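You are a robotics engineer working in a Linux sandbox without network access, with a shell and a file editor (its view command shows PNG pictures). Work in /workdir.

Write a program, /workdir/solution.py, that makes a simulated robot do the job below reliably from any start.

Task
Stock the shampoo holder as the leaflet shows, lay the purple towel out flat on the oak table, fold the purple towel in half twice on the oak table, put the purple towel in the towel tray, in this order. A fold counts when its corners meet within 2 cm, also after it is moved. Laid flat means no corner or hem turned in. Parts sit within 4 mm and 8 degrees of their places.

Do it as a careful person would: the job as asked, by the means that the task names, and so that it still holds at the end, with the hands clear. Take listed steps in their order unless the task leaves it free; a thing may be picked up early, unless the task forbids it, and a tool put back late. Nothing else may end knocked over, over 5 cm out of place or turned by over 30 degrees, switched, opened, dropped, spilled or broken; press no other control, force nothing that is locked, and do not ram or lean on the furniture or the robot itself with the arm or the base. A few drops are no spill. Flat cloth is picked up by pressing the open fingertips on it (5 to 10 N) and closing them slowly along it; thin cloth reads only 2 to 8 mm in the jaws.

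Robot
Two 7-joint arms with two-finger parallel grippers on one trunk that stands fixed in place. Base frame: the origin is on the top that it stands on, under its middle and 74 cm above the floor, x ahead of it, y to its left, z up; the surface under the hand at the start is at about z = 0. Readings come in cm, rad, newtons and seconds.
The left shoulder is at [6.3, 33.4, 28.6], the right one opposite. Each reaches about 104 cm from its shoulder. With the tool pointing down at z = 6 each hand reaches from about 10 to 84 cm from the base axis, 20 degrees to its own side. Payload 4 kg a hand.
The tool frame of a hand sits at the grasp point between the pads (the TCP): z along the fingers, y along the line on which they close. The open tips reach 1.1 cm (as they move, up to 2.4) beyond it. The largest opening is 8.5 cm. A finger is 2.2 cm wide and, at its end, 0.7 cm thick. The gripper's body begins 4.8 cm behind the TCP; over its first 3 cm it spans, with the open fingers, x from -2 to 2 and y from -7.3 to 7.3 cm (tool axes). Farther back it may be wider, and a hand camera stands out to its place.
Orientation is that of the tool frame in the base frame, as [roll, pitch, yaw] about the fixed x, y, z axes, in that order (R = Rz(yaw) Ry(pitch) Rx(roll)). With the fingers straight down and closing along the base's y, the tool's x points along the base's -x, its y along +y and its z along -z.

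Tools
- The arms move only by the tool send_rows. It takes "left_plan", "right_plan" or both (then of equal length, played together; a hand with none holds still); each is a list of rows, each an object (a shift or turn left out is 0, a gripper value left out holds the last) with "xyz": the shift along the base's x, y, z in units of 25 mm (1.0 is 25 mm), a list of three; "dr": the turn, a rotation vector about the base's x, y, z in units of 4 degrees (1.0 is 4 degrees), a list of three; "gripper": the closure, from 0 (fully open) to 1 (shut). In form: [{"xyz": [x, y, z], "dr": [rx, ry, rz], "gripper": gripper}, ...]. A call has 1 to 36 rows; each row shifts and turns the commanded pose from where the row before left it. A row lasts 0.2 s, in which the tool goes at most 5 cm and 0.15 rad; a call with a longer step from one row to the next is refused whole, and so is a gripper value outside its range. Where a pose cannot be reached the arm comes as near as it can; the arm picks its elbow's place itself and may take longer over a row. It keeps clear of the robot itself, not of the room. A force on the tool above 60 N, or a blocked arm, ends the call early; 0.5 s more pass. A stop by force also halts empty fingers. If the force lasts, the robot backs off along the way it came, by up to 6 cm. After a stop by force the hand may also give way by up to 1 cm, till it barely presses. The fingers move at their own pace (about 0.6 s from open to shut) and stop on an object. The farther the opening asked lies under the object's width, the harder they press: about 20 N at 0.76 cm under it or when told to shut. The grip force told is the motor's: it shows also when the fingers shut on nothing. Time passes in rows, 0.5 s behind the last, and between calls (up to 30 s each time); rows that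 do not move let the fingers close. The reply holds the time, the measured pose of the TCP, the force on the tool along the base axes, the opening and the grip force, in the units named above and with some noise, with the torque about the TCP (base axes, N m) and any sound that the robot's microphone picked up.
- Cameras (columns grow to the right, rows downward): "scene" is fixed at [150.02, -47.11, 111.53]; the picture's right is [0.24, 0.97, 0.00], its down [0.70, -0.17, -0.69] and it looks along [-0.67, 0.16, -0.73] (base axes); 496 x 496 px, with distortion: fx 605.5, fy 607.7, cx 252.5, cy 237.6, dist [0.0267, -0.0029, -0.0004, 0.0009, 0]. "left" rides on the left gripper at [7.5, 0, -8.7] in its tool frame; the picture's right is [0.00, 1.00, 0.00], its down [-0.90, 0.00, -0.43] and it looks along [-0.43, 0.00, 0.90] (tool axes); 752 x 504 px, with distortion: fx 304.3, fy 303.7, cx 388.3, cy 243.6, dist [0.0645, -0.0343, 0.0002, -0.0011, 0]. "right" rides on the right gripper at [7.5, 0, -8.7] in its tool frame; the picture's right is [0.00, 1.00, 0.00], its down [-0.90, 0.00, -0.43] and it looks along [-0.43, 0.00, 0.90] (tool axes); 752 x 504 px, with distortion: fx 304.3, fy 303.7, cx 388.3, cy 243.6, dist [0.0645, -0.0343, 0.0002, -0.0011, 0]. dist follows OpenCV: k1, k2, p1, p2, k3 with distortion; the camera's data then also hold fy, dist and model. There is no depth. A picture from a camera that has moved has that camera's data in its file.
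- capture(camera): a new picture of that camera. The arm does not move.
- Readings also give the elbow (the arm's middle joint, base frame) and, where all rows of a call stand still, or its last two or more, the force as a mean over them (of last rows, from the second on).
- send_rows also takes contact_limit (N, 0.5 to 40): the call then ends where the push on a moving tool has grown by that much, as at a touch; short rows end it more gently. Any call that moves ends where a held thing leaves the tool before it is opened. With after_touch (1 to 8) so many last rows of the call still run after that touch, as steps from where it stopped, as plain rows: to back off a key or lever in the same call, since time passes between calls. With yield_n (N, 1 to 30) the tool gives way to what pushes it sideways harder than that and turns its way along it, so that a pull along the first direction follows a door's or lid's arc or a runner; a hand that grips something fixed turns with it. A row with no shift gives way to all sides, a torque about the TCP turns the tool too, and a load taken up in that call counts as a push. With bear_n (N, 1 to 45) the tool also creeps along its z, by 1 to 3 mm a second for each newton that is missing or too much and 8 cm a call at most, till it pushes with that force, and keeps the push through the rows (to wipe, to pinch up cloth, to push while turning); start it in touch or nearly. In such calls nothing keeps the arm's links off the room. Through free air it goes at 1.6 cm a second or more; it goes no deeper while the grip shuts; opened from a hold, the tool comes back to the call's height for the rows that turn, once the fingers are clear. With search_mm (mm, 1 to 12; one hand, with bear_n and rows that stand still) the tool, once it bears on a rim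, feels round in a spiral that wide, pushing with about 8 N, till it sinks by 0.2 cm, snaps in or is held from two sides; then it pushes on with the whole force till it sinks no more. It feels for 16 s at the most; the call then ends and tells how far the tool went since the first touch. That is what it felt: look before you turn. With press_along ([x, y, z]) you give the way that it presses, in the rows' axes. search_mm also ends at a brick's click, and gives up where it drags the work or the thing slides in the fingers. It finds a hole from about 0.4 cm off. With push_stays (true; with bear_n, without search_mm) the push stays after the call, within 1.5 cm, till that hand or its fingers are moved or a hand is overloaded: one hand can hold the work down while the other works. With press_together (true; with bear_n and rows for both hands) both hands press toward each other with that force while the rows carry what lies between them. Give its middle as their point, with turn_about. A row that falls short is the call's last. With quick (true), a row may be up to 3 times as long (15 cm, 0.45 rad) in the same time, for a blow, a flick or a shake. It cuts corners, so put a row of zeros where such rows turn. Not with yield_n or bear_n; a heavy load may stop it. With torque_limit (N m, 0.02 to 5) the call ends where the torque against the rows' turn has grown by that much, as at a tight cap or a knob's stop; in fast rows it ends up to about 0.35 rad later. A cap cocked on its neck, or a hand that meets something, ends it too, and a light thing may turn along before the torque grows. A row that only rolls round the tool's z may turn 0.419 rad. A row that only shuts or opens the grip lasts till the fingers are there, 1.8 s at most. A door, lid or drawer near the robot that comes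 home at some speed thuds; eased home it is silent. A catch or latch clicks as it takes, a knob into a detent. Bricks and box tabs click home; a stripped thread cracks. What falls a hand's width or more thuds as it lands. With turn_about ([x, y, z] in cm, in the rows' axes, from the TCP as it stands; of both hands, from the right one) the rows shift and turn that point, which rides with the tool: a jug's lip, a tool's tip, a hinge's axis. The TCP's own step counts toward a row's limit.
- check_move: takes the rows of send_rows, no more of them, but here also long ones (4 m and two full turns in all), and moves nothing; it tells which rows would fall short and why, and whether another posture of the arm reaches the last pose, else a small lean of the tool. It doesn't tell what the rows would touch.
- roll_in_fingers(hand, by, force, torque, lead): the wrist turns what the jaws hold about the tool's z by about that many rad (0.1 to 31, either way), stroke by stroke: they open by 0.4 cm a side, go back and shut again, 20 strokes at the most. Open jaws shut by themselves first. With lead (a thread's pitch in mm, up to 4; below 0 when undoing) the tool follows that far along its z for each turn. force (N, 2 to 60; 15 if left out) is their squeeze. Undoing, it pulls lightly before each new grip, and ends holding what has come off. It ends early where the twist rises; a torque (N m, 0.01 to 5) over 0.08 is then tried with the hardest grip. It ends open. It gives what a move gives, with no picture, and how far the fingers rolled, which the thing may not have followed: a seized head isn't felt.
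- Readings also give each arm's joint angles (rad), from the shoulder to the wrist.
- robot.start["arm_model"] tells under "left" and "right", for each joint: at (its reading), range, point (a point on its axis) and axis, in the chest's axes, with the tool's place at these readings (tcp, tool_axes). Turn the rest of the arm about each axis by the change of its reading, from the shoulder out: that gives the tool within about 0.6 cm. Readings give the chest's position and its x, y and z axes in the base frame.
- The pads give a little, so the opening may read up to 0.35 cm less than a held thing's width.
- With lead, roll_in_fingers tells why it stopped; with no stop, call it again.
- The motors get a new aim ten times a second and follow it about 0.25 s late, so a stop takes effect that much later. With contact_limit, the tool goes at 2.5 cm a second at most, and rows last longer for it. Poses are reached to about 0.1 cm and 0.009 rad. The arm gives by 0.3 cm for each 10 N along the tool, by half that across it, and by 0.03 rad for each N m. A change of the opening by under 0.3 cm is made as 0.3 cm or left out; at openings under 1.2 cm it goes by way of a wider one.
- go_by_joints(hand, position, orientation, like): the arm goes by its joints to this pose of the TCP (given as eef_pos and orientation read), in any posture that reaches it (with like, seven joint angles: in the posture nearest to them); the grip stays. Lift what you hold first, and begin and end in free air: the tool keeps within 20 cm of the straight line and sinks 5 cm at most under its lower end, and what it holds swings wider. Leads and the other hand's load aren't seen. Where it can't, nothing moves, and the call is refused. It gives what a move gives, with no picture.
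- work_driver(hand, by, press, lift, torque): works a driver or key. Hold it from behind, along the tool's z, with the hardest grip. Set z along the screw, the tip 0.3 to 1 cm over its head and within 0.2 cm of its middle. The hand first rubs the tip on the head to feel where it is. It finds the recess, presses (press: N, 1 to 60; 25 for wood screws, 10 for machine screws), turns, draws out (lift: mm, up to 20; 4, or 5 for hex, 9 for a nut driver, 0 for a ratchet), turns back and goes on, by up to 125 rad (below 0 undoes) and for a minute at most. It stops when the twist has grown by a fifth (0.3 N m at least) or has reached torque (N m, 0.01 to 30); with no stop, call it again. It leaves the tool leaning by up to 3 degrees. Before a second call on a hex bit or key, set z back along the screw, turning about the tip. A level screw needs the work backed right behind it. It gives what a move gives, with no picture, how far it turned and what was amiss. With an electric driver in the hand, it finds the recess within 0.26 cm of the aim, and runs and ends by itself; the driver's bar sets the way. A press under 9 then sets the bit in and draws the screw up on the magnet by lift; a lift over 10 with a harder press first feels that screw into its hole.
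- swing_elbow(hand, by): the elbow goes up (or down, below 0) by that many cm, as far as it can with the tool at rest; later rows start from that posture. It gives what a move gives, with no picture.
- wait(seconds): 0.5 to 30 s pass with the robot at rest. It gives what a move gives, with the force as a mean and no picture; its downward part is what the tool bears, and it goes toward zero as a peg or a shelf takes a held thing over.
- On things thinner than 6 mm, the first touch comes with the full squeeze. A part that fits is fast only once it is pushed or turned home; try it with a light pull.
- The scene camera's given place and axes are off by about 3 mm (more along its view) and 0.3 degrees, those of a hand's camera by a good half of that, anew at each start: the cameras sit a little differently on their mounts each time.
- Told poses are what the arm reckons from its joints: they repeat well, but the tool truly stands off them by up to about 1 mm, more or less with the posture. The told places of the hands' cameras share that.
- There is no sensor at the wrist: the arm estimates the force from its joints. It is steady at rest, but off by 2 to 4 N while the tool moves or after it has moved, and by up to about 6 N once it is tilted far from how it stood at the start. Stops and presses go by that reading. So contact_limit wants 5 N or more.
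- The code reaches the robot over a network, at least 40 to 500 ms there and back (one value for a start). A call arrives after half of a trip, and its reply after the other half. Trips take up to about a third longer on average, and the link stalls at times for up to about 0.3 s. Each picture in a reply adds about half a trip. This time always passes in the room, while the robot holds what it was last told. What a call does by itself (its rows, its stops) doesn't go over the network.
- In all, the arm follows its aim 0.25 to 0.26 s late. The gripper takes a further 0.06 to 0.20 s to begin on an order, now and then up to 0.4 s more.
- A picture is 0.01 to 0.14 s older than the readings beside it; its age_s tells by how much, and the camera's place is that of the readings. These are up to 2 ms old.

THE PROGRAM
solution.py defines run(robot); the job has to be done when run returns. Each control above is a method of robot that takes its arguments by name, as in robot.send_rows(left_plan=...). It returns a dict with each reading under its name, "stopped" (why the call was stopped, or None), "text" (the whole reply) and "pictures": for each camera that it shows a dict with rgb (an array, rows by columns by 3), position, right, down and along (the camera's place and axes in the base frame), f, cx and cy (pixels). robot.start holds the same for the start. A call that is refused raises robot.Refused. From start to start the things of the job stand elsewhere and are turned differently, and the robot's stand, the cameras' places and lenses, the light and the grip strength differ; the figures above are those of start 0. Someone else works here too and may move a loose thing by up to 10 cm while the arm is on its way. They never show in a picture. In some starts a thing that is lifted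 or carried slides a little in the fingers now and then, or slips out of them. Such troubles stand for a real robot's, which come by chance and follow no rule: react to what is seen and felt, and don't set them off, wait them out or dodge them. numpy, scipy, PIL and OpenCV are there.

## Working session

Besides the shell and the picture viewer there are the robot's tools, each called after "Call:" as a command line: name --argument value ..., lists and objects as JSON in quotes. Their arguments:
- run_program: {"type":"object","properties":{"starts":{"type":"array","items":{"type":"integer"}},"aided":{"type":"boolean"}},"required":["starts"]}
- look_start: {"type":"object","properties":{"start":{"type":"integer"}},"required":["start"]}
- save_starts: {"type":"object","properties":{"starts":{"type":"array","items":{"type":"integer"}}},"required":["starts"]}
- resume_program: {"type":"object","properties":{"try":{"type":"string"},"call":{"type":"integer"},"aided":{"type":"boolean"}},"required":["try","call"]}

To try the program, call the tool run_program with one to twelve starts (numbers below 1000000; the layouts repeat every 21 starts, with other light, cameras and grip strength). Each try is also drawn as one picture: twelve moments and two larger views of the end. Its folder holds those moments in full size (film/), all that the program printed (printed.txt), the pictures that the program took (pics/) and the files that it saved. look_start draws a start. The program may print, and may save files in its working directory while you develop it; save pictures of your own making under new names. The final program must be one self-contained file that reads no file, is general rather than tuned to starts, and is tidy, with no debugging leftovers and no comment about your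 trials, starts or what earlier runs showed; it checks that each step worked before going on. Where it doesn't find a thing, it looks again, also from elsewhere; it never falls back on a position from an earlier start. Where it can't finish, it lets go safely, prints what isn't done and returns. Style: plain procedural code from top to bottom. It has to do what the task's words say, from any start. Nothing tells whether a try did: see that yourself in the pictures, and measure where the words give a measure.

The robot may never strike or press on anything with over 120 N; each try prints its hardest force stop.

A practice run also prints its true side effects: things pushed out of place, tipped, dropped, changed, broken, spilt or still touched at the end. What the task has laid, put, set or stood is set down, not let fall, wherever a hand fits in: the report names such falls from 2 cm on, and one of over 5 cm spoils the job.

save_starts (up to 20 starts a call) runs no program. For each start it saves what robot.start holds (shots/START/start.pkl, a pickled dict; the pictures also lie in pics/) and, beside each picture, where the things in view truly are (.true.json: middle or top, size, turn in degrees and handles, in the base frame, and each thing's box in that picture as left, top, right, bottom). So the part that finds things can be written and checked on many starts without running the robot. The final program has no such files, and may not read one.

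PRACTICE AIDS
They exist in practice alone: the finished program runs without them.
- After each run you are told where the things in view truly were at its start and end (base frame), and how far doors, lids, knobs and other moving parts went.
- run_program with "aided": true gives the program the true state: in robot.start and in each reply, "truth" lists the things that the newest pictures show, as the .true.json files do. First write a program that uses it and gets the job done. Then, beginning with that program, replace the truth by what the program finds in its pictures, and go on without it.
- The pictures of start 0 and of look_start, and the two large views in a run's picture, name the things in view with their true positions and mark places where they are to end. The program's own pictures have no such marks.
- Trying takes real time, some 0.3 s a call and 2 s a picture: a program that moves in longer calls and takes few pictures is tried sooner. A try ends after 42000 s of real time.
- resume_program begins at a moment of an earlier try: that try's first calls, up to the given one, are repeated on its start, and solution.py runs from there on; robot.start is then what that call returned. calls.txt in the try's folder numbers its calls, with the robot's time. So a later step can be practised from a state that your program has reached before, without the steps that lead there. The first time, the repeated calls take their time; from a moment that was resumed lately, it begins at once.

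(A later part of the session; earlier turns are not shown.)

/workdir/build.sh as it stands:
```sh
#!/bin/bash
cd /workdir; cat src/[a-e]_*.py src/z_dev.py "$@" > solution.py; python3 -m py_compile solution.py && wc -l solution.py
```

```bash
cd /workdir && cat src/d_towel.py
```

```text
# ---------------------------------------------------------------- seeing the towel

TOWEL = np.array([43.5, 26.0])
STEP = 0.2


def footprint(views, around, height):
    """The outline of the largest purple patch, anticlockwise in even steps, and its points at which no view sees on."""
    fine = 0.15
    cells = around[:2] + np.stack(np.meshgrid(*[np.arange(-48, 48, fine)] * 2), -1)
    purple, known = np.zeros((2, *cells.shape[:2]))
    for view in views[::-1]:
        values, seen = sample(view, 'purple', at_height(cells, height))
        purple, known = np.where(seen > 0, values, purple), np.maximum(known, seen)
    mask = cv2.morphologyEx((purple > 0.5).astype(np.uint8), cv2.MORPH_OPEN, np.ones((3, 3)))
    mask = cv2.morphologyEx(mask, cv2.MORPH_CLOSE, cv2.getStructuringElement(cv2.MORPH_ELLIPSE, (9, 9)))
    contours = cv2.findContours(mask, cv2.RETR_EXTERNAL, cv2.CHAIN_APPROX_NONE)[0]
    if max(map(cv2.contourArea, contours), default=0) * fine ** 2 < 15:
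        return None, None
    columns, rows = max(contours, key=cv2.contourArea)[::-1, 0].T
    hidden = ndimage.minimum_filter(known, 7, mode='constant')[rows, columns] == 0
    points = ndimage.gaussian_filter1d(cells[rows, columns], 1.5, axis=0, mode='wrap')
    points = np.vstack([points, points[:1]])
    run = np.r_[0, np.cumsum(length(np.diff(points, axis=0)))]
    outline = np.stack([np.interp(np.arange(0, run[-1], STEP), run, axis) for axis in points.T], -1)
    return outline, cells[rows, columns][hidden]


def box_of(outline):
    """The place, with x along the long side, and the size of the smallest rectangle round an outline."""
    centre, size, angle = cv2.minAreaRect(outline.astype(np.float32))
    return np.r_[centre, np.radians(angle) + (size[0] < size[1]) * np.pi / 2], np.sort(size)[::-1]


def area(outline):
    return cv2.contourArea(outline.astype(np.float32))


def note_towel(place, size):
    world['towel'] = np.array(place, float)
    blocks['towel'] = [(*place, *np.maximum(size / 2 - 2, 0), 2.0, 3.0)]


def spot_towel(views):
    """Notes roughly where the towel lies, from views of the whole table."""
    patches, count = ndimage.label((from_above(views, 'purple', 1.5)[0] > 0.7) & (within(world['table'], TABLE) > 0))
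    if count == 0:
        raise Trouble('the towel was not found')
    note_towel(*box_of(GRID[patches == 1 + np.argmax(np.bincount(patches.ravel())[1:])]))


def observe_towel(height=0.4):
    """Looks at the towel from above till its whole outline is seen, and returns that."""
    views, target, spread = [], world['towel'], np.array([-0.15, 0, 0.15])
    hand = min(HANDS, key=lambda hand: length(target[:2] - SHOULDER[hand][:2]) - 8 * (('mount', hand) in state))
    park(other(hand))
    for _ in range(7):
        headings = (world['towel'][2] + np.array([[1], [-1]]) * np.pi / 2 + spread).ravel()
        view = look_down(hand, target, 43, headings=headings, tilts=(-0.17, -0.3, 0.0))
        views.append(without(view, ['leaflet'] + list(PARTS)))
        outline, hidden = footprint(views, world['towel'], height)
        if outline is None:
            spot_towel(tour())
            views, target = [], world['towel']
            hand = min(HANDS, key=lambda hand: length(target[:2] - SHOULDER[hand][:2]))
        elif len(hidden) > 3 and len(views) < 4:
            target, spread = hidden[random.integers(len(hidden))], np.arange(-1.2, 1.3, 0.4)
        else:
            note_towel(*box_of(outline))
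            log('towel', r1(world['towel'], 2), r1(box_of(outline)[1], 2), 'area', r1(area(outline) / TOWEL.prod(), 3), len(views), tt())
            return outline
    raise Trouble('the towel was not found')


def find_tips(outline):
    """The outline's convex tips, each as (likeness to a true corner, index, point, directions of its two edges)."""
    index, legs = np.arange(len(outline)), []
    for steps in (np.arange(3, 21), -np.arange(3, 21)):
        points = outline[(index[:, None] + steps) % len(outline)]
        middle = points.mean(1)
        along = unit(points[:, 9:].mean(1) - points[:, :9].mean(1))
        legs.append((middle, along, ((points - middle[:, None]) * normal(along)[:, None]).sum(-1).std(1)))
    (first, ahead, rough), (second, behind, uneven) = legs
    angles = bearing(behind) - bearing(ahead)
    angles %= 2 * np.pi
    crossing = first + ahead * (((second - first) * normal(behind)).sum(-1) / np.minimum(-np.sin(angles), -0.2))[:, None]
    blunt = length(crossing - outline)
    flaws = ((angles - np.pi / 2) / 0.35) ** 2 + (rough ** 2 + uneven ** 2) / 0.15 ** 2 + (blunt / 0.7) ** 2
    flaws[angles > 2.6] = np.inf
    best = index[(flaws == ndimage.minimum_filter1d(flaws, 31, mode='wrap')) & np.isfinite(flaws)]
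    return [(1 / (1 + flaws[i] / 2), i, crossing[i] if blunt[i] < 0.8 else outline[i], (ahead[i], behind[i])) for i in best]


def flat_corners(outline):
    """The four corners, anticlockwise and beginning with a long edge, if the towel lies flat; else None."""
    tips = sorted(find_tips(outline), key=lambda tip: -tip[0])[:4]
    if len(tips) < 4 or tips[-1][0] < 0.5 or area(outline) < 0.96 * TOWEL.prod():
        return None
    corners = np.array([tip[2] for tip in sorted(tips, key=lambda tip: tip[1])])
    corners = np.roll(corners, int(length(corners[1] - corners[0]) < length(corners[2] - corners[1])), 0)
    sides = length(np.roll(corners, -1, 0) - corners).reshape(2, 2)
    skew = length(corners[2] - corners[0]) - length(corners[3] - corners[1])
    log('flat?', r1(sides, 2), r1(skew, 2), r1([tip[0] for tip in tips], 2))
    return corners if (abs(sides - TOWEL) < (1.5, 1.0)).all() and abs(skew) < 2.0 else None


def rim_point(outline, origin, way):
    """Where a line from inside leaves the outline."""
    offsets = outline - origin
    near = (abs(offsets @ normal(way)) < 1.0) & (offsets @ way > 0)
    return origin + way * (np.median(offsets[near] @ way) if near.any() else 0.0)


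# ---------------------------------------------------------------- handling cloth

# Ways to take an edge: the opening, how far outside the edge the outer finger comes down, the height that it
# aims for, how much higher the inner finger stands, the most roll spent on that, the closing per row, the least
# reading of a good grip, and the roll at letting go, which makes the pinched hem fall forward.
NIP = dict(width=4.0, outside=0.5, depth=-0.1, step=0.19, roll=0.08, pace=1.0, least=0.1, ending=0.0)
WIDE_NIP = dict(width=5.0, outside=0.9, depth=-0.3, step=0.6, roll=0.3, pace=1.3, least=0.35, ending=-0.6)
CLAMP = dict(width=7.5, outside=1.0, depth=-0.35, step=0.95, roll=0.3, pace=1.3, least=0.7, ending=-0.6)
INSET = 1.8
LEANS = np.array([(tilt, roll) for tilt in np.arange(-5, 6) * 0.2 for roll in np.arange(-4, 5) * 0.2])
LEANED = np.array([tool(0.0, *lean) for lean in LEANS])


def at_tip(tips, rotations, width=0.8):
    """Where the TCP is when the lowest part of the fingertips is at these points."""
    across = rotations[..., 0]
    rise = at_height(across * np.clip(across[..., 2:] / 0.4, -1, 1), abs(across[..., 2]))
    return tips + 1.1 * rise + (width / 2 + 0.7) * abs(rotations[..., 2:, 1]) * UP - fingertip(width) * rotations[..., 2]


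def room(hand, path, width):
    return np.minimum(slack(hand, *path), clearance(hand, path, width, ignore=['towel'], alone=True))


def tightness(gap):
    """What it costs to have little room; it rises steeply where there is none."""
    return 0.5 * np.maximum(3 - gap, 0) + 10 * np.maximum(0.5 - gap, 0)


def held_point(edge, inward, style):
    """Where the shut fingertips are after taking an edge."""
    in_tray = within(world['tray'], TRAY, edge) > 0
    return at_height(edge + (style['width'] - style['outside'] - 0.3) * inward, 0.4 + 0.5 * in_tray)


def lean_along(hand, grip, tips, headings):
    """Poses that take the fingertips from a grip through points, leaning as little as reach and room allow; their cost."""
    edge, inward, heading, style = grip
    rotations = turned(np.r_[heading, headings][:, None] * UP)[:, None] @ LEANED
    tips = np.vstack([held_point(edge, inward, style), tips])
    positions = at_tip(tips[:, None], rotations)
    costs = tightness(room(hand, (positions, rotations), 4.0)) + length(LEANS)
    opened = at_tip(tips[0] - at_height(inward, 0.0) * (style['width'] / 2 - 0.3), rotations[0], style['width'])
    side = np.sign(inward @ normal(direction(heading)))
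    costs[0] += tightness(room(hand, (opened, rotations[0]), style['width'])) + 8 * LEANS[:, 0] ** 2
    costs[0] += 1000 * (abs(LEANS[:, 1] - side * style['roll']) > 0.11)
    costs[-1] += 4 * LEANS[:, 0] ** 2 + 30 * (LEANS[:, 1] - side * style['ending']) ** 2
    changes = length(LEANS[:, None] - LEANS)
    total, origins = costs[0], []
    for cost, distance in zip(costs[1:], length(np.diff(tips, axis=0))):
        options = total[:, None] + 30 * changes ** 2 / (distance + 1)
        origins.append(options.argmin(0))
        total = options.min(0) + cost
    chosen = [total.argmin()]
    for origin in origins[::-1]:
        chosen.insert(0, origin[chosen[0]])
    return [(positions[k, s], rotations[k, s]) for k, s in enumerate(chosen)], total.min()


def plan_hands(options):
    """The cheapest of the options for each hand, as (cost, grips, routes); the cost is infinite if it does not work.

    An option is (grip, fingertip points, headings, own cost), and a grip is (edge point, inward way, heading, style)."""
    choices = [[(hand, grip, *lean_along(hand, grip, tips, headings), extra) for grip, tips, headings, extra in own]
               for hand, own in options.items()]
    combinations = sorted(itertools.product(*choices), key=lambda picks: sum(pick[3] + pick[4] for pick in picks))
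    for picks in combinations[:4]:
        routes = {hand: poses for hand, _, poses, _, _ in picks}
        paths = through(routes, 2.5)
        gaps = [room(hand, paths[hand], 1.0).min() for hand in paths]
        gaps += [room(hand, routes[hand][0], grip[3]['width']) for hand, grip, *_ in picks]
        if len(paths) == 2:
            gaps.append(arms_apart(*[spheres(hand, *paths[hand], 3.0) for hand in paths]).min() - 3)
        if min(gaps) > -0.3:
            return sum(pick[3] + pick[4] for pick in picks), {pick[0]: pick[1] for pick in picks}, routes
    return np.inf, None, None


def cheapest(plans):
    return min(plans, key=lambda plan: plan[0], default=(np.inf, None, None))


def pinch(hand, grip, rotation):
    """Takes an edge: one fingertip presses on the cloth and stays, the other slides in along the table."""
    edge, inward, heading, style = grip
    width = style['width']
    floor = held_point(edge, inward, style)[2] - 0.4
    upright_jaws = tool(heading, np.arctan2(-rotation[2, 0], -rotation[2, 2]))

    def fingers(gap, height):
        roll, gap = min(style['step'] / (gap + 0.7), style['roll']), max(gap, 0.6)
        rotation = turned(-roll * at_height(normal(inward), 0.0)) @ upright_jaws
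        middle = edge + inward * (width - style['outside'] - gap / 2 * np.cos(roll))
        return at_tip(at_height(middle, floor + height), rotation, gap), rotation

    travel(hand, fingers(width, 7.0), width)
    steps = np.arange(-2.0, 2.0, 0.05)
    purple, seen = sample(look(hand), 'purple', at_height(edge + steps[:, None] * inward, floor + 0.4))
    shift = steps[np.argmax(np.cumsum((0.5 - purple) * seen))]
    log('pinch', hand, r1(edge), r1(inward, 2), 'tilt', r1(np.arcsin(rotation[2, 0]), 2), 'shift', r1(shift, 2), r1(seen.mean(), 2))
    if seen.all():
        if abs(shift) > 1.8:
            raise Trouble('the towel is not where it was')
        edge = edge + shift * inward
    depth = style['depth']
    move({hand: [fingers(width, 5.0)]})
    if not move({hand: [fingers(width, depth + 1.4)]}, 0.5, contact_limit=12):
        depth += max(pose(hand)[0][2] - fingers(width, depth)[0][2] - 0.3, 0)
    if V.get('probe'):
        f0 = force(hand)
        play({hand: [np.array(part) for part in zip(*map(fingers, [width] * 4, depth + np.r_[0.7, 0.3, 0, 0]))]})
        log('   press', r1(pose(hand)[0][2] - fingers(width, depth)[0][2], 2), r1(force(hand) - f0))
    gaps = np.r_[[width] * 4, np.linspace(width, 0, int(width / style['pace']) + 2)[1:], 0, 0, 0]
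    heights = depth + np.r_[0.7 * (not V.get('probe')), 0.3 * (not V.get('probe')), np.zeros(len(gaps) - 3), 0.8]
    done = play({hand: [np.array(part) for part in zip(*map(fingers, gaps, heights))]}, gaps)
    log('   shut', done, r1(depth, 2), opening(hand), r1(force(hand)))
    if not done or opening(hand) < style['least']:
        raise Trouble('the towel is not in the fingers')


def take_towel(grips, routes):
    for hand in HANDS:
        if hand not in grips or contorted(hand):
            park(hand)
    for hand in sorted(grips, key=lambda hand: length(pose(hand)[0][:2] - world['towel'][:2])):
        pinch(hand, grips[hand], routes[hand][0][1])


def carry_towel(routes, step=2.0):
    if not move(routes, step) or min(opening(hand) for hand in routes) < 0.1:
        raise Trouble('the towel slipped')


def release_towel(hands, width):
    log('   laid', [opening(hand) for hand in hands], tt())
    paths = {}
    for hand in hands:
        position, rotation = pose(hand)
        rise = (width - 1) / 2 * abs(rotation[2, 1]) * UP
        away = unit(UP - rotation[:, 2])
        steps = np.array([0.4 * rise, 0.8 * rise, rise, rise] + [rise + gone * away for gone in (1.5, 4, 7, 10)])
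        paths[hand] = position + steps, np.repeat(rotation[None], len(steps), 0)
    play(paths, np.r_[0.4 * width, 0.7 * width, [width] * 6])


def set_towel_down():
    """After a mishap: lowers whatever the hands may still hold till it touches, and lets go."""
    hands = [hand for hand in HANDS if opening(hand) < 2.2]
    holding = [hand for hand in hands if opening(hand) > 0.1]
    for hand in hands:
        if hand not in holding:
            set_opening([hand], 3.0)
    for hand in holding:
        position, rotation = pose(hand)
        spots = position[:2] + np.linspace(0, 1, 6)[:, None] * (world['spread'][:2] - position[:2])
        lows = [leaned(hand, at_height(spot, 7.0), tool(heading_of(rotation))) for spot in spots]
        low = max(lows, key=lambda low: min(room(hand, low, 5.0), clearance(hand, low, 5.0, ignore=['towel']), 3.0))
        if position[2] > 8:
            travel(hand, low, ignore=['towel'], step=2.0)
        world['towel'][:2] = pose(hand)[0][:2]
        release_towel([hand], 5.0)


# ---------------------------------------------------------------- laying the towel out

def hands_for(first, second):
    """Which hand takes which of two points, so that the arms do not cross."""
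    middle = (first + second) / 2
    return HANDS if (first - second) @ normal(unit(middle)) > 0 else HANDS[::-1]


def choose_spread():
    """A place for the flat towel that is clear of everything, with both long edges within reach of both hands."""
    rim = polygon_outline(at_height(rectangle(TOWEL), 0.0), 3.0)(None)[0]
    rim = np.vstack([rim, at_height(rectangle(TOWEL), 0.0), 0.5 * rim])
< truncated lines 291-303 >
...s[2:]):
            total, arms = 0.0, []
            for hand, end in zip(hands_for(*ends), ends):
                positions = at_tip(at_height(end, 0.4), rotations)
                costs = tightness(room(hand, (positions, rotations), 5.0) - 1) + 8 * np.tile(tilts, 2) ** 2
                total += costs.min()
                arms.append(spheres(hand, positions[costs.argmin()], rotations[costs.argmin()], 5.0))
            edges.append(total + tightness(arms_apart(*arms) - 6))
        return 2 * tightness(margin - 1.5) + min(edges) + 0.5 * max(edges)

    table = world['table']
    places = [np.r_[placed(table, random.uniform(-0.5, 0.5, 2) * (np.array(TABLE) - TOWEL[1])), random.uniform(0, np.pi)]
              for _ in range(1500)]
    ranked = sorted((cost(place), *place) for place in places)
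    for scatter in (4.0, 2.5, 1.5, 1.0):
        places = np.repeat(np.array(ranked[:12])[:, 1:], 10, 0) + random.normal(0, scatter, (120, 3)) * (1, 1, 0.04)
        ranked = sorted(ranked[:12] + [(cost(place), *place) for place in places])
    log('spread', r1(ranked[0], 2))
    world['spread'] = np.array(ranked[0][1:])


def corner_grips(tip, toward, style):
    """The two ways round in which a hand can take a corner by the edge that runs most nearly toward a point."""
    _, _, point, legs = tip
    along, beside = sorted(legs, key=lambda leg: -leg @ (toward - point))
    inward = normal(along) * np.sign(normal(along) @ beside)
    sharp = max(along @ beside, 0) / max(inward @ beside, 0.5)
    edge = point + along * (INSET + sharp * (style['width'] - style['outside']) / 2)
    return [(edge, inward, bearing(along) + flip, style) for flip in (0, np.pi)]


def plan_lay(first, second, way):
    """Takes two corners and lays the towel down on its place, moving one way across it."""
    centre, pair = world['spread'][:2], np.array([first[2], second[2]])
    across = way * normal(direction(world['spread'][2]))
    ends = placed(world['spread'], [(TOWEL[0] / 2 - INSET, 0), (INSET - TOWEL[0] / 2, 0)])
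    hands = hands_for(*pair)
    ends = ends if hands_for(*ends) == hands else ends[::-1]
    span = min(length(pair[0] - pair[1]) - 2 * INSET, TOWEL[0] - 2 * INSET - 3)
    swing = wrap(bearing(ends[0] - ends[1]) - bearing(pair[0] - pair[1]))
    options = {}
    for hand, tip, partner, end, side in zip(hands, (first, second), pair[::-1], ends, (1, -1)):
        options[hand] = []
        for grip in corner_grips(tip, partner, NIP):
            heading = grip[2] + swing
            heading += wrap(2 * (world['spread'][2] - heading)) / 2
            start, line = centre - 15.5 * across, bearing(pair[0] - pair[1])
            tips = [at_height(held_point(*grip[:2], NIP), 8.0)]
            tips += [at_height(pair.mean(0) + share * (start - pair.mean(0)) + side * span / 2 * direction(line + share * swing), z)
                     for share, z in ((0.15, 24), (0.6, 29), (1.0, 29))]
            tips += [at_height(end + shift * across, z) for shift, z in ((-15.5, 29), (-12.3, 22.3), (-2.3, 12.6), (7.2, 3.6), (10.4, 0.9))]
            headings = grip[2] + (heading - grip[2]) * np.r_[0, 0.15, 0.6, np.ones(6)]
            options[hand].append((grip, tips, headings, 0.0))
    return plan_hands(options)


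def lay_by_two(grips, routes):
    """Hangs the towel by two corners, pulls the edge between them taut and lays it down."""
    take_towel(grips, routes)
    carry_towel({hand: poses[1:5] for hand, poses in routes.items()}, 2.5)
    outward = {hand: unit(at_height(routes[hand][5][0] - routes[other(hand)][5][0], 0.0)) for hand in HANDS}
    log('   hang', [r1(force(hand)) for hand in HANDS], tt())
    free = move({hand: [(routes[hand][5][0] + 0.8 * outward[hand], routes[hand][5][1])] for hand in HANDS}, 0.3, contact_limit=6)
    log('   taut', free, r1(length(pose('left')[0] - pose('right')[0])), [r1(force(hand)) for hand in HANDS], tt())
    lack = {hand: ((routes[hand][5][0] - pose(hand)[0]) @ outward[hand] + 0.4) * outward[hand] for hand in HANDS}
    carry_towel({hand: [(position - lack[hand], rotation) for position, rotation in routes[hand][5:]] for hand in HANDS})
    state['lays'].append(np.array([pose(hand)[0][:2] for hand in HANDS]))
    release_towel(HANDS, 5.5)
    note_towel(world['spread'], TOWEL)


def plan_drag(tip, outline, hand, way):
    """Lifts the towel by one tip till it hangs free, and trails it out along its place."""
    along, middle = way * direction(world['spread'][2]), outline.mean(0)
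    tips = [at_height(tip[2], 9.0), at_height((tip[2] + middle) / 2, 28.0), at_height(middle, 49.0)]
    tips += [at_height(world['spread'][:2] + shift * along, z) for shift, z in ((-21, 49), (-14, 37), (11, 10), (22, 1.1))]
    options = []
    for grip in [grip for leg in tip[3] for grip in corner_grips(tip, tip[2] + leg, NIP)]:
        heading = grip[2] + bearing(along) - bearing(-tip[3][0] - tip[3][1])
        options.append((grip, tips, [grip[2]] * 3 + [heading] * 4, 0.0))
    return plan_hands({hand: options})


def lay_by_one(grips, routes):
    take_towel(grips, routes)
    carry_towel({hand: poses[1:] for hand, poses in routes.items()}, 2.5)
    release_towel(list(grips), 5.5)
    note_towel(world['spread'], TOWEL)
    state['lays'] = []


def pair_worth(first, second, outline):
    """How much it promises to hang the towel by two tips: most for the ends of a long edge, then for any far apart."""
    gap, steps = length(first[2] - second[2]), abs(first[1] - second[1])
    straight = min(steps, len(outline) - steps) * STEP < 1.08 * gap
    if gap < TOWEL[1] + 4:
        return 0.0
    corners = first[0] * second[0] * (0.3 if gap > TOWEL[0] + 1.5 else 1.3 if straight and gap > TOWEL[0] - 8 else 1.0)
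    return corners + 0.15 * gap / TOWEL[0]


def open_further(outline, doubt):
    """One step toward a flat towel: by a long edge if one shows, else by the best tip. Doubt adds chance."""
    tips = find_tips(outline)
    log('tips', [(r1(tip[0], 2), r1(tip[2])) for tip in tips])
    share = area(outline) / TOWEL.prod()
    pairs = []
    for pair in itertools.combinations(tips, 2) if share > (0.4 if len(state['lays']) < 3 else 0.8) else ():
        again = share < 0.8 and any(all(length(held - tip[2]).min() < 7 for tip in pair) for held in state['lays'])
        pairs.append((pair_worth(*pair, outline) * random.lognormal(0, doubt) * (0.4 if again else 1.0), pair))
    pairs = sorted((pair for pair in pairs if pair[0] > 0.1), key=lambda pair: -pair[0])[:4]
    plan = cheapest((cost - 25 * worth, grips, routes) for worth, pair in pairs
                    for cost, grips, routes in (plan_lay(*pair, way) for way in (1, -1)))
    log('pairs', [(r1(worth, 2), r1(pair[0][2]), r1(pair[1][2])) for worth, pair in pairs], r1(plan[0]))
    if plan[1] and random.random() > doubt / 2:
        return lay_by_two(*plan[1:])
    tips = sorted(((tip[0] * random.lognormal(0, doubt), tip) for tip in tips), key=lambda tip: -tip[0])
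    for some in (tips[:2], tips[2:]):
        plan = cheapest((cost - 40 * worth, grips, routes) for worth, tip in some for hand in HANDS
                        for cost, grips, routes in (plan_drag(tip, outline, hand, way) for way in (1, -1)))
        log('drag', r1(plan[0]))
        if plan[1]:
            return lay_by_one(*plan[1:])
    raise Trouble('no part of the towel is within reach')


# ---------------------------------------------------------------- folding it and putting it away

def fold_options(edge, inward, goal, style, apex, rise):
    """The two ways round in which a hand can take an edge and bring it over to a point in an arc."""
    start, angles = held_point(edge, inward, style), np.linspace(0, np.pi, 9)[1:]
    shares = (1 - np.cos(angles)) / 4 + angles / (2 * np.pi)
    tips = start + shares[:, None] * (at_height(goal, rise) - start) + apex * np.sin(angles)[:, None] * UP
    return [((edge, inward, heading, style), tips, [heading] * len(tips), 0.0)
            for heading in bearing(inward) + np.array([1, -1]) * np.pi / 2]


def plan_first_fold(corners):
    """Brings one long edge over onto the other, with a hand at each end."""
    plans = []
    for first, second, third, fourth in (corners, np.roll(corners, 2, 0)):
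        along, onto = unit(second - first), unit(third - fourth)
        ends = ((first + INSET * along, fourth + INSET * onto), (second - INSET * along, third - INSET * onto))
        near, far = 0.25 * first + 0.75 * fourth, 0.25 * second + 0.75 * third
        after, way = min((min(plan_second_fold(*middles)[0], 100), way) for middles, way in (((near, far), 1), ((far, near), -1)))
        offset = V['shear'] * way * onto - V['short1'] * normal(onto)
        cost, grips, routes = plan_hands({hand: fold_options(edge, normal(along), goal + offset, NIP, 9.0, 1.15)
                                          for hand, (edge, goal) in zip(hands_for(first, second), ends)})
        plans.append((cost + 0.5 * after, grips, routes, way * onto))
    return cheapest(plans)


def plan_second_fold(edge, goal):
    """Brings the middle of one end over onto that of the other, such that the result can be carried to the tray."""
    inward = unit(goal - edge)
    cost, grips, routes = cheapest(plan_hands({hand: fold_options(edge, inward, goal - V['short2'] * inward, WIDE_NIP, 15.0, 2.1)})
                                   for hand in HANDS)
    return cost + min(plan_carry(goal, -inward)[0], 200), grips, routes


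def plan_carry(edge, inward):
    """Takes the folded towel by its open end, and lays it along the tray."""
    start, plans = held_point(edge, inward, CLAMP), []
    for hand in HANDS:
        options = []
        for along in (direction(world['tray'][2] + np.pi / 2), direction(world['tray'][2] - np.pi / 2)):
            tips = [at_height(start[:2] + shift * inward, z) for shift, z in ((2, 5.5), (9, 16.5), (14, 22.5))]
            tips += [at_height(world['tray'][:2] + shift * along, z) for shift, z in V['lay']]
            for flip in (np.pi / 2, -np.pi / 2):
                heading = bearing(inward) + flip
                options.append(((edge, inward, heading, CLAMP), tips, [heading] * 3 + [bearing(-along) + flip] * 4, 0.0))
        plans.append(plan_hands({hand: options}))
    return cheapest(plans)


def perform(plan, width):
    grips, routes = plan[1:3]
    log('plan', r1(plan[0]), [(h, r1(np.arcsin(r[-1][1][2, :2]), 2)) for h, r in (routes or {}).items()])
    if grips is None:
        raise Trouble('the towel cannot be reached where it lies')
    take_towel(grips, routes)
    carry_towel({hand: poses[1:3] for hand, poses in routes.items()})
    for hand, (edge, inward, _, _) in grips.items():
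        strip = edge + np.array([(across * inward + along * normal(inward)) for across in (0.7, 1.2, 1.7) for along in (-1, 0, 1)])
        purple, seen = sample(look(hand), 'purple', at_height(strip, 0.4))
        log('   left behind', r1((purple * seen).mean(), 2), r1(seen.mean(), 2), opening(hand), tt())
        if (purple * seen).mean() > 0.5:
            carry_towel({hand: [poses[1], (poses[0][0] + 0.8 * UP, poses[0][1])] for hand, poses in routes.items()})
            release_towel(list(grips), width)
            raise Trouble('a layer was left behind')
    carry_towel({hand: poses[3:] for hand, poses in routes.items()})
    release_towel(list(grips), width)


def folded_size(outline):
    """The length along two lines near the sides, and the width along two lines near the ends."""
    place, size = box_of(outline)
    sizes = []
    for way, offset in ((direction(place[2]), size[1] / 2 - 2.5), (normal(direction(place[2])), size[0] / 2 - 2.5)):
        origins = [place[:2] + side * offset * normal(way) for side in (1, -1)]
        sizes.append([length(rim_point(outline, origin, way) - rim_point(outline, origin, -way)) for origin in origins])
    return np.array(sizes)


def stage_of(outline, before):
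    """-1 for a rumpled towel, 0 for a flat one, then the number of its folds, and 3 once it is in the tray."""
    sizes = folded_size(outline)
    log('sizes', r1(sizes, 2), r1(area(outline) / box_of(outline)[1].prod(), 3), 'tray', r1(within(world['tray'], TRAY, outline).min(), 2))
    if before >= 1 and (abs(sizes - ((21.75,), (13.0,))) < 2.5).all():
        return 3 if before >= 2 and within(world['tray'], TRAY, outline).min() > 0 else 2
    if before >= 0 and (abs(sizes - ((43.5,), (13.0,))) < 2.5).all():
        return 1
    return -1 if flat_corners(outline) is None else 0


def locate_tray():
    hand = min(HANDS, key=lambda hand: abs(length(world['tray'][:2] - SHOULDER[hand][:2]) - 45))
    park(other(hand))
    view = look_down(hand, world['tray'], 43, headings=world['tray'][2] + np.array([0, 0.2, -0.2, 3.14, 3.34, 2.94]), tilts=(-0.17, -0.3, 0.0))
    place, quality = fit_place([view], 'thing', world['tray'], at_height(rectangle(TRAY), 2.2), 3.0, 0.6)
    log('tray', r1(world['tray'], 2), r1(place, 2), r1(quality, 2), tr('towel tray'))
    if quality > 0.5:
        note('tray', place)


def put_towel_away():
    """Lays the towel flat, folds it twice and puts it in the tray, going by what each look shows."""
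    choose_spread()
    stage, rounds, state['lays'] = -1, 0, []
    for _ in range(V["rounds"]):
        try:
            outline = observe_towel(0.4 + 0.5 * min(max(stage + 1, 0), 2) + 0.5 * (stage > 1))
            stage = stage_of(outline, stage)
            log('STAGE', stage)
            if stage == 3:
                return
            if stage >= 0:
                state['lays'] = [world['towel'][None, :2]] * 3
            if stage == 2:
                locate_tray()
                way = direction(world['towel'][2]) * np.sign(direction(world['towel'][2]) @ state['fold way'])
                perform(plan_carry(rim_point(outline, world['towel'][:2], way), -way), 6.5)
                note_towel(world['tray'] + (0, 0, np.pi / 2), TOWEL / 2)
            elif stage == 1:
                plans = []
                for way in (direction(world['towel'][2]), -direction(world['towel'][2])):
                    cost, grips, routes = plan_second_fold(*[rim_point(outline, world['towel'][:2], end) for end in (-way, way)])
                    plans.append((cost - 15 * way @ state['fold way'], grips, routes, way))
                plan = cheapest(plans)
                log('way', r1(plan[3], 2), r1(plan[3] @ state['fold way']))
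                perform(plan, 6.5)
                state['fold way'] = plan[3]
                note_towel(world['towel'] + np.r_[TOWEL[0] / 4 * plan[3], 0], TOWEL / 2)
            elif stage == 0:
                plan = plan_first_fold(flat_corners(outline))
                perform(plan, 5.5)
                state['fold way'] = plan[3]
            else:
                open_further(outline, min(0.12 * max(rounds - 2, 0), 0.7))
                rounds += 1
        except Trouble as trouble:
            log('TROUBLE', trouble)
            set_towel_down()
    raise Trouble('the towel would not go as planned')
```

```bash
cd /workdir && cat src/a_core.py
```

```text
"""Stock the shampoo holder, then flatten, fold and put away the purple towel.

Lengths are in cm, angles in rad. A pose is (position, rotation matrix) of a hand's TCP;
a path is the same pair with one more leading axis.
"""
import itertools

import cv2
import numpy as np
from scipy import ndimage, optimize
from scipy.spatial.transform import Rotation

HANDS = ('left', 'right')
SIDE = {'left': 1, 'right': -1}
SHOULDER = {'left': np.array([6.0, 33.0, 28.6]), 'right': np.array([6.0, -33.0, 28.6])}
UPPER_ARM, FOREARM, HAND_LENGTH = 42.08, 31.43, 30.95
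CAMERA = np.array([7.5, 0.0, -8.7])
OPEN = 8.5
HEADINGS = np.radians(np.arange(0, 360, 15))
UP = np.array([0.0, 0.0, 1.0])

state = {}       # the robot and its latest readings
world = {}       # name -> (x, y, yaw) of each thing as last seen
frames = {}      # name -> (foot, rotation) of each part for the holder, with z along its axis
blocks = {}      # name -> rounded boxes (x, y, yaw, half length, half width, radius, top) to keep clear of
stocked = set()  # the parts that sit in the holder
random = np.random.default_rng(0)


class Trouble(Exception):
    """A step did not go as planned."""


# ---------------------------------------------------------------- geometry

def wrap(angle):
    return (angle + np.pi) % (2 * np.pi) - np.pi


def length(v):
    return np.linalg.norm(v, axis=-1)


def unit(v):
    return v / np.maximum(length(v), 1e-9)[..., None]


def direction(angle):
    return np.stack([np.cos(angle), np.sin(angle)], -1)


def bearing(v):
    return np.arctan2(v[..., 1], v[..., 0])


def normal(v):
    return np.stack([-v[..., 1], v[..., 0]], -1)


def at_height(xy, z):
    xy = np.asarray(xy, float)[..., :2]
    return np.concatenate([xy, np.broadcast_to(z, xy.shape[:-1])[..., None]], -1)


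def placed(place, points):
    """Points given in a thing's own frame, in the base frame."""
    points = np.array(points, float)
    axis = direction(place[2])
    points[..., :2] = place[:2] + points[..., :1] * axis + points[..., 1:2] * normal(axis)
    return points


def rectangle(size):
    return np.array([[1, 1], [-1, 1], [-1, -1], [1, -1]]) * np.array(size) / 2


def turned(vector):
    return Rotation.from_rotvec(vector).as_matrix()


def tool(heading, tilt=0.0, roll=0.0):
    """Fingers down, camera facing along heading; tilt swings the fingers forward, roll to the left."""
    return Rotation.from_euler('ZXY', [heading, roll, np.pi - tilt]).as_matrix()


def heading_of(rotation):
    return bearing(rotation[..., :2, 1]) - np.pi / 2


def fingertip(opening):
    """How far the tips reach beyond the TCP at this opening."""
    return 5.7 * np.sqrt(1 - ((opening / 2 - 0.6) / 5.7) ** 2) - 3.3


# ---------------------------------------------------------------- reach and clearance

def pose(hand):
    reading = state['reading']
    rotation = Rotation.from_euler('xyz', reading[hand + '_orientation']).as_matrix()
    return np.array(reading[hand + '_eef_pos'], float), rotation


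def opening(hand):
    return state['reading'][hand + '_width']


def force(hand):
    return np.array(state['reading'][hand + '_force'], float)


def posture(hand, position, rotation):
    """Elbow, wrist, shoulder-to-wrist span, wrist bend and wrist twist with the elbow up."""
    axis = rotation[..., 2]
    wrist = position - HAND_LENGTH * axis
    span = length(wrist - SHOULDER[hand])
    along = unit(wrist - SHOULDER[hand])
    ahead = np.clip((UPPER_ARM ** 2 - FOREARM ** 2 + span ** 2) / (2 * span), 0, UPPER_ARM)[..., None]
    elbow = SHOULDER[hand] + ahead * along + np.sqrt(UPPER_ARM ** 2 - ahead ** 2) * unit(UP - along[..., 2:] * along)
    forearm = unit(wrist - elbow)
    bend = np.arccos(np.clip((forearm * axis).sum(-1), -1, 1))
    hinge = np.cross(forearm, axis)
    twist = np.arctan2((hinge * rotation[..., 0]).sum(-1), (hinge * rotation[..., 1]).sum(-1))
    return elbow, wrist, span, bend, -twist % (2 * np.pi)


def slack(hand, position, rotation):
    """How far inside the arm's limits each pose lies, roughly in cm; below 0 it is out of reach."""
    _, wrist, span, bend, twist = posture(hand, position, rotation)
    offset = wrist - SHOULDER[hand]
    return np.minimum.reduce([71.5 - span, span - 26.0, 30 * (1.97 - bend), 30 * (bend - 0.3),
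                              20 * (np.pi - 0.3 - abs(twist - np.pi)),
                              length(offset[..., :2]) - 14.0, 20 * (2.4 - abs(bearing(offset)))])


def hand_spheres(width):
    """Spheres (x, y, z, radius) in the tool frame that cover fingers, body, camera and wrist."""
    tip = fingertip(width)
    half = [(0.55, width / 2 + 0.35, tip - 0.6, 0.6), (-0.55, width / 2 + 0.35, tip - 0.6, 0.6),
            (0, width / 2 + 0.4, tip - 2.2, 1.15), (0, width / 2 + 0.9, tip - 4.2, 1.6),
            (0, 0.25 * width + 3.2, -4.6, 1.7), (0, 0.12 * width + 4.3, -6.8, 2.1), (0, 1.6, -6.8, 2.1),
            (7.8, 3.0, -10.2, 2.3)]
    middle = [(7.8, 0, -10.2, 2.3), (5.0, 0, -12.5, 2.5), (0, 0, -11.0, 4.2)]
    middle += [(0, 0, -z, 4.7) for z in (15, 19, 23, 27, 31)]
    return np.array(half + [(x, -y, z, r) for x, y, z, r in half] + middle)


def spheres(hand, position, rotation, width, load=None):
    """Centres and radii for hand, load and arm at each pose, and how many of them are not on the arm.

    A load is rows of (x, y, z in the tool frame, drop straight down from there, radius)."""
    own = np.insert(hand_spheres(width), 3, 0.0, axis=1)
    own = own if load is None else np.vstack([own, load])
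    centres = position[..., None, :] + own[:, :3] @ np.swapaxes(rotation, -1, -2) - own[:, 3:4] * UP
    elbow, wrist = (joint[..., None, :] for joint in posture(hand, position, rotation)[:2])
    forearm = wrist + (elbow - wrist) * np.linspace(0.2, 1, 5)[:, None]
    upper_arm = elbow + (SHOULDER[hand] - elbow) * np.linspace(0.12, 0.84, 7)[:, None]
    return np.concatenate([centres, forearm, upper_arm], -2), np.r_[own[:, 4], [4.8] * 5, [5.0] * 7], len(own)


def box_distance(points, boxes):
    """Distance of each point from the nearest of the rounded boxes."""
    x, y, yaw, half_x, half_y, radius, top = np.array(boxes, float).T
    dx, dy = points[..., :1] - x, points[..., 1:2] - y
    a = abs(dx * np.cos(yaw) + dy * np.sin(yaw)) - half_x
    b = abs(dy * np.cos(yaw) - dx * np.sin(yaw)) - half_y
    side = np.hypot(np.maximum(a, 0), np.maximum(b, 0)) + np.minimum(np.maximum(a, b), 0) - radius
    above = points[..., 2:] - top
    return (np.hypot(np.maximum(side, 0), np.maximum(above, 0)) + np.minimum(np.maximum(side, above), 0)).min(-1)


def stand_boxes(hands=HANDS):
    """The robot's camera post and the feet of the given arms."""
    feet = [(*SHOULDER[hand][:2], 0, 0, 0, 5.5, 35) for hand in hands]
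    return [(0, 0, 0, 0, 0, 6.0, 16), (0, 0, 0, 0, 0, 3.5, 150)] + feet


def other(hand):
    return HANDS[1 - HANDS.index(hand)]


def arms_apart(first, second):
    gaps = length(first[0][..., :, None, :] - second[0][..., None, :, :]) - first[1][:, None] - second[1]
    return gaps.min((-1, -2))


def clearance(hand, path, width, load=None, ignore=(), alone=False):
    """The least gap to things, the stand and (unless alone) the other arm at each pose."""
    centres, radii, count = spheres(hand, *path, width, load)
    boxes = stand_boxes([other(hand)]) + [box for name in blocks if name not in ignore for box in blocks[name]]
    gap = (box_distance(centres, boxes) - radii).min(-1)
    gap = np.minimum(gap, (box_distance(centres, stand_boxes([hand])[-1:]) - radii)[..., :count].min(-1))
    gap = np.minimum(gap, (centres[..., 2] - radii)[..., radii > 2].min(-1))
    if not alone:
        resting = spheres(other(hand), *pose(other(hand)), opening(other(hand)))
        gap = np.minimum(gap, arms_apart((centres, radii), resting) - 3.0)
    return gap


def leaned(hand, position, rotation, wanted=1.0):
    """The pose leaned outward or inward just enough to be within reach."""
    angles = np.array(sorted(np.arange(-0.6, 1.25, 0.05), key=abs))
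    axis = at_height(-normal(unit((position - SHOULDER[hand])[:2])), 0.0)
    options = turned(angles[:, None] * axis) @ rotation
    room = slack(hand, position[None], options)
    return position, options[np.argmax(np.minimum(room, wanted))]


# ---------------------------------------------------------------- motion

def through(routes, step=4.0):
    """Paths of equal length through the way poses of each hand, none turning past the wrist's stop."""
    paths = {hand: ([], []) for hand in routes}
    for leg in range(len(next(iter(routes.values()))) - 1):
        moves, count = {}, 1
        for hand, poses in routes.items():
            ends = poses[leg:leg + 2]
            joints = [posture(hand, *end) for end in ends]
            start, goal = (bearing(wrist - SHOULDER[hand]) + twist for _, wrist, _, _, twist in joints)
            spin = goal - start + wrap(heading_of(ends[1][1]) - heading_of(ends[0][1]) - goal + start)
            rest = Rotation.from_matrix(turned(-spin * UP) @ ends[1][1] @ ends[0][1].T).as_rotvec()
            moves[hand] = spin, rest
            count = max(count, length(ends[1][0] - ends[0][0]) / step, np.hypot(spin, length(rest)) / 0.135)
        share = np.linspace(0, 1, int(np.ceil(count)) + 1)[1:, None]
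        for hand, (spin, rest) in moves.items():
            (start, rotation), (goal, _) = routes[hand][leg:leg + 2]
            paths[hand][0].append(start + share * (goal - start))
            paths[hand][1].append(turned(share * spin * UP) @ turned(share * rest) @ rotation)
    return {hand: (np.concatenate(path[0]), np.concatenate(path[1])) for hand, path in paths.items()}


def path_through(hand, poses, step=4.0):
    return through({hand: poses}, step)[hand]


def call(control, **arguments):
    try:
        reply = getattr(state['robot'], control)(**arguments)
    except state['robot'].Refused as refusal:
        raise Trouble(f'{control} was refused: {refusal}')
    if 'left_eef_pos' in reply:
        state['reading'] = reply
    return reply


def play(paths, widths=None, **options):
    """Sends the paths, with an opening for each row if given; tells whether they ran to their end."""
    plans = {}
    for hand, (positions, rotations) in paths.items():
        here, facing = pose(hand)
        shifts = np.diff(np.vstack([here, positions]), axis=0) / 2.5
        before = np.concatenate([facing[None], rotations[:-1]])
        turns = Rotation.from_matrix(rotations @ np.swapaxes(before, 1, 2)).as_rotvec(degrees=True) / 4
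        plans[hand] = [{'xyz': shift.tolist(), 'dr': turn.tolist()} for shift, turn in zip(shifts, turns)]
        if widths is not None:
            for row, width in zip(plans[hand], np.broadcast_to(widths, len(shifts))):
                row['gripper'] = float(np.clip(1 - width / OPEN, 0, 1))
    for first in range(0, len(next(iter(plans.values()))), 36):
        reply = call('send_rows', **{hand + '_plan': rows[first:first + 36] for hand, rows in plans.items()}, **options)
        for hand, (positions, rotations) in paths.items():
            here, facing = pose(hand)
            last = min(first + 36, len(positions)) - 1
            astray = Rotation.from_matrix(facing @ rotations[last].T).magnitude()
            if reply['stopped'] or length(here - positions[last]) > 1.5 or astray > 0.12:
                return False
    return True


def move(routes, step=3.0, width=None, **options):
    """Moves each hand straight from where it is through its way poses."""
    return play(through({hand: [pose(hand)] + poses for hand, poses in routes.items()}, step), width, **options)


def set_opening(hands, width):
    row = {'gripper': float(np.clip(1 - width / OPEN, 0, 1))}
    call('send_rows', **{hand + '_plan': [row] for hand in hands})


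def detours(hand, start, goal):
    """Ever more roundabout lists of way poses between two poses."""
    def lifted(end, height, shift=(0.0, 0.0)):
        return leaned(hand, at_height(end[0][:2] + shift, max(height, end[0][2])), end[1])

    yield []
    for height in (10, 16, 22, 28, 34, 40, 46):
        yield [lifted(start, height), lifted(goal, height)]
    for _ in range(250):
        height = random.uniform(12, 48)
        positions, rotations = path_through(hand, [start, goal])
        middle = (start[0] + goal[0]) / 2, rotations[len(rotations) // 2]
        yield [lifted(start, random.uniform(0, height), random.normal(0, 3, 2)),
               lifted(middle, height, random.normal(0, 14, 2)),
               lifted(goal, random.uniform(0, height), random.normal(0, 3, 2))]


def route(hand, start, goal, width, load=None, ignore=(), step=4.0):
    """A path that is within reach and clear of everything, or None."""
    ends = np.array([start[0], goal[0]]), np.array([start[1], goal[1]])
    end_gaps, end_slack = clearance(hand, ends, width, load, ignore), slack(hand, *ends)
    if arms_apart(spheres(hand, *goal, width), spheres(other(hand), *pose(other(hand)), opening(other(hand)))) < 1.5:
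        return None
    for ways in detours(hand, start, goal):
        positions, rotations = path = path_through(hand, [start] + ways + [goal], min(step, 2.5))
        if slack(hand, *path).min() < min(0, end_slack.min() - 0.3):
            continue
        from_ends = length(positions[:, None] - ends[0])
        needed = np.minimum(2.5, (end_gaps - 0.3 + 0.2 * from_ends).min(1))
        if (clearance(hand, path, width, load, ignore) >= needed).all():
            return path_through(hand, [start] + ways + [goal], step)
    return None


def raise_elbow(hand):
    """The elbow drifts sideways as the wrist turns; this brings it back to the top, where all plans assume it."""
    off = posture(hand, *pose(hand))[0] - state['reading'][hand + '_elbow']
    if length(off) > 9:
        t = state['reading']['clock']
        call('swing_elbow', hand=hand, by=float(off[2] + 1))
        log('   elbow', r1(off), r1(posture(hand, *pose(hand))[0] - state['reading'][hand + '_elbow']), r1(state['reading']['clock'] - t))


def travel(hand, goal, width=None, load=None, ignore=(), step=4.0):
    """Takes a hand round all obstacles to a pose, setting its opening on the way if one is given."""
    path = route(hand, pose(hand), goal, max(opening(hand), width or 0), load, ignore, step)
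    if path is None:
        raise Trouble(f'the {hand} hand has no free way')
    for first in range(0, len(path[0]), 14):
        raise_elbow(hand)
        if not play({hand: [part[first:first + 14] for part in path]}, width):
            raise Trouble(f'the {hand} hand did not arrive')
    raise_elbow(hand)


def overhead(hand, azimuth, radius=42.0, height=42.0, tilt=-0.45):
    """A high pose, its azimuth counted toward the arm's own side."""
    azimuth *= SIDE[hand]
    return at_height(SHOULDER[hand][:2] + radius * direction(azimuth), height), tool(azimuth + np.pi, tilt)


def contorted(hand):
    """Whether the shoulder has swung through to its other posture, which lies close to the joints' stops."""
    return abs(state['reading'][hand + '_joint angles'][2]) > 1.6


def park(hand):
    goal = overhead(hand, 0.7, radius=38.0, height=38.0, tilt=-0.2)
    if length(pose(hand)[0] - goal[0]) > 1:
        travel(hand, goal)
    if contorted(hand):
        log('   contorted', hand)
        straighten(hand, goal)


def straighten(hand, goal):
    """Lifts a hand clear, then goes to a high pose in the elbow-up posture that all plans assume."""
    position, rotation = pose(hand)
    if position[2] < 36:
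        inward = unit(position - SHOULDER[hand])[:2] * np.clip(length((position - SHOULDER[hand])[:2]) - 55, 0, 6)
        move({hand: [(at_height(position[:2] - inward, 37.0), rotation)]})
    elbow, wrist, span, bend, twist = posture(hand, *goal)
    flex = np.arccos((span ** 2 - UPPER_ARM ** 2 - FOREARM ** 2) / (2 * UPPER_ARM * FOREARM))
    joints = [-SIDE[hand] * bearing(wrist - SHOULDER[hand]), np.arccos(unit(elbow - SHOULDER[hand])[2]),
              0, flex, 0, bend, SIDE[hand] * (np.pi - twist)]
    call('go_by_joints', hand=hand, position=goal[0].tolist(), like=[float(angle) for angle in joints],
         orientation=Rotation.from_matrix(goal[1]).as_euler('xyz').tolist())
```

```bash
cd /workdir && ./build.sh exp/h2.py && cat src/z_dev.py && sed -n 288,306p src/d_towel.py && ls runs | tail -3
```

```text
1749 solution.py


# ---- development hooks
import builtins, pickle, time, traceback
_log = open('log.txt', 'a')
import collections
TRUTH = collections.defaultdict(lambda: collections.defaultdict(lambda: None))
def log(*a):
    builtins.print(f"[{state.get('reading', {}).get('clock', 0):.0f}]", *a, file=_log); _log.flush()
def r1(v, n=1): return np.round(np.array(v, float), n).tolist()
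_call = call
def call(control, **arguments):
    r = _call(control, **arguments)
    state['calls'] = state.get('calls', 0) + 1
    for t in r.get('truth') or []: TRUTH[t['name']] = t
    if control != 'check_move':
        for l in r['text'].split('\n'):
            k = l.split(':')[0]
            if not (k in ('clock', 'chest position', 'chest axes', 'taken', 'stops so far', 'hardest press of base, trunk or arm so far') or k.split('_', 1)[-1] in ('eef_pos', 'orientation', 'force', 'torque', 'width', 'finger_force', 'joint angles', 'elbow', 'mean force') or 'joints allow' in k or control == 'capture'):
                log('   >', state['calls'], l[:200])
    return r
TN = {'shampoo bottle': 'small shampoo bottle', 'rinse bottle': 'small rinse bottle', 'tonic bottle': 'scalp tonic bottle', 'mask tub': 'small mask tub', 'scalp brush': 'scalp brush'}
def tr(name):
    t = TRUTH.get(TN.get(name, name), {})
    return [t.get('centre')] + [(k, v) for k, v in t.items() if k not in ('name', 'centre', 'box', 'size', 'yaw')]
def true_seat(name):
    t = TRUTH.get('shampoo holder')
    return state.get('aided') and r1(placed(np.array([*t['centre'][:2], np.radians(t['yaw'])]), PARTS[name]['seat']), 2)
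_digest = digest
def digest(camera, picture):
    v = _digest(camera, picture)
    state['shots'] = n = state.get('shots', 0) + 1
    keep = {k: picture[k] for k in picture if k != 'rgb'}
    pickle.dump(dict(keep, name=camera, png=cv2.imencode('.png', np.asarray(picture['rgb']))[1], truth={k: dict(v) for k, v in TRUTH.items()}, world=dict(world), blocks=dict(blocks), frames=dict(frames), stocked=set(stocked),
                     state={k: x for k, x in state.items() if k not in ('robot', 'reading')},
                     reading={k: x for k, x in state['reading'].items() if k not in ('pictures', 'truth')}), open(f'shot{n:03d}.pkl', 'wb'))
    log('   shot', n, camera, 'call', state.get('calls'))
    return v
def rel(hand, name):
    if not state.get('aided'): return None
    call('check_move', left_plan=[{}])
    P, R = pose(hand)
    return r1((np.array(TRUTH[TN[name]]['centre']) - P) @ R, 2), tr(name)
import collections
def tt():
    if not state.get('aided'): return None
    call('check_move', left_plan=[{}])
    t = TRUTH['purple towel']; C = np.array(t['own_corners'])
    s = f"T {t['own_corners']} open {t['lies_open']} top {t['top_z']}"
    if t['lies_open'] < 0.56: s += ' gaps ' + ' '.join(f"{i}{j}:{length((C[i] - C[j])[:2]):.1f}" for i, j in ((0, 1), (3, 2), (0, 3), (1, 2), (0, 2), (1, 3)))
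    return s
V = dict(shear=0.6, short1=3.0, short2=4.2, rounds=13, lay=((-12.5, 22.5), (-11, 16), (0, 7.7), (5, 2.4)))
    """A place for the flat towel that is clear of everything, with both long edges within reach of both hands."""
    rim = polygon_outline(at_height(rectangle(TOWEL), 0.0), 3.0)(None)[0]
    rim = np.vstack([rim, at_height(rectangle(TOWEL), 0.0), 0.5 * rim])
    boxes = stand_boxes() + [box for name in blocks if name != 'towel' for box in blocks[name]]
    tilts = np.arange(-4, 5) * 0.2
    jaws = np.array([tool(flip, tilt) for flip in (0, np.pi) for tilt in tilts])

    def cost(place):
        points = placed(place, rim)
        margin = min(box_distance(points, boxes).min(), within(world['table'], TABLE, points).min() + 1)
        if margin < 0:
            return 1000 - margin
        corners = placed(place, rectangle(TOWEL - (2 * INSET, 4.0)))
        rotations = turned(place[2] * UP) @ jaws
        edges = []
        for ends in (corners[:2], corners[2:]):
            total, arms = 0.0, []
            for hand, end in zip(hands_for(*ends), ends):
                positions = at_tip(at_height(end, 0.4), rotations)
027_start120
027_start122
027_start124
```

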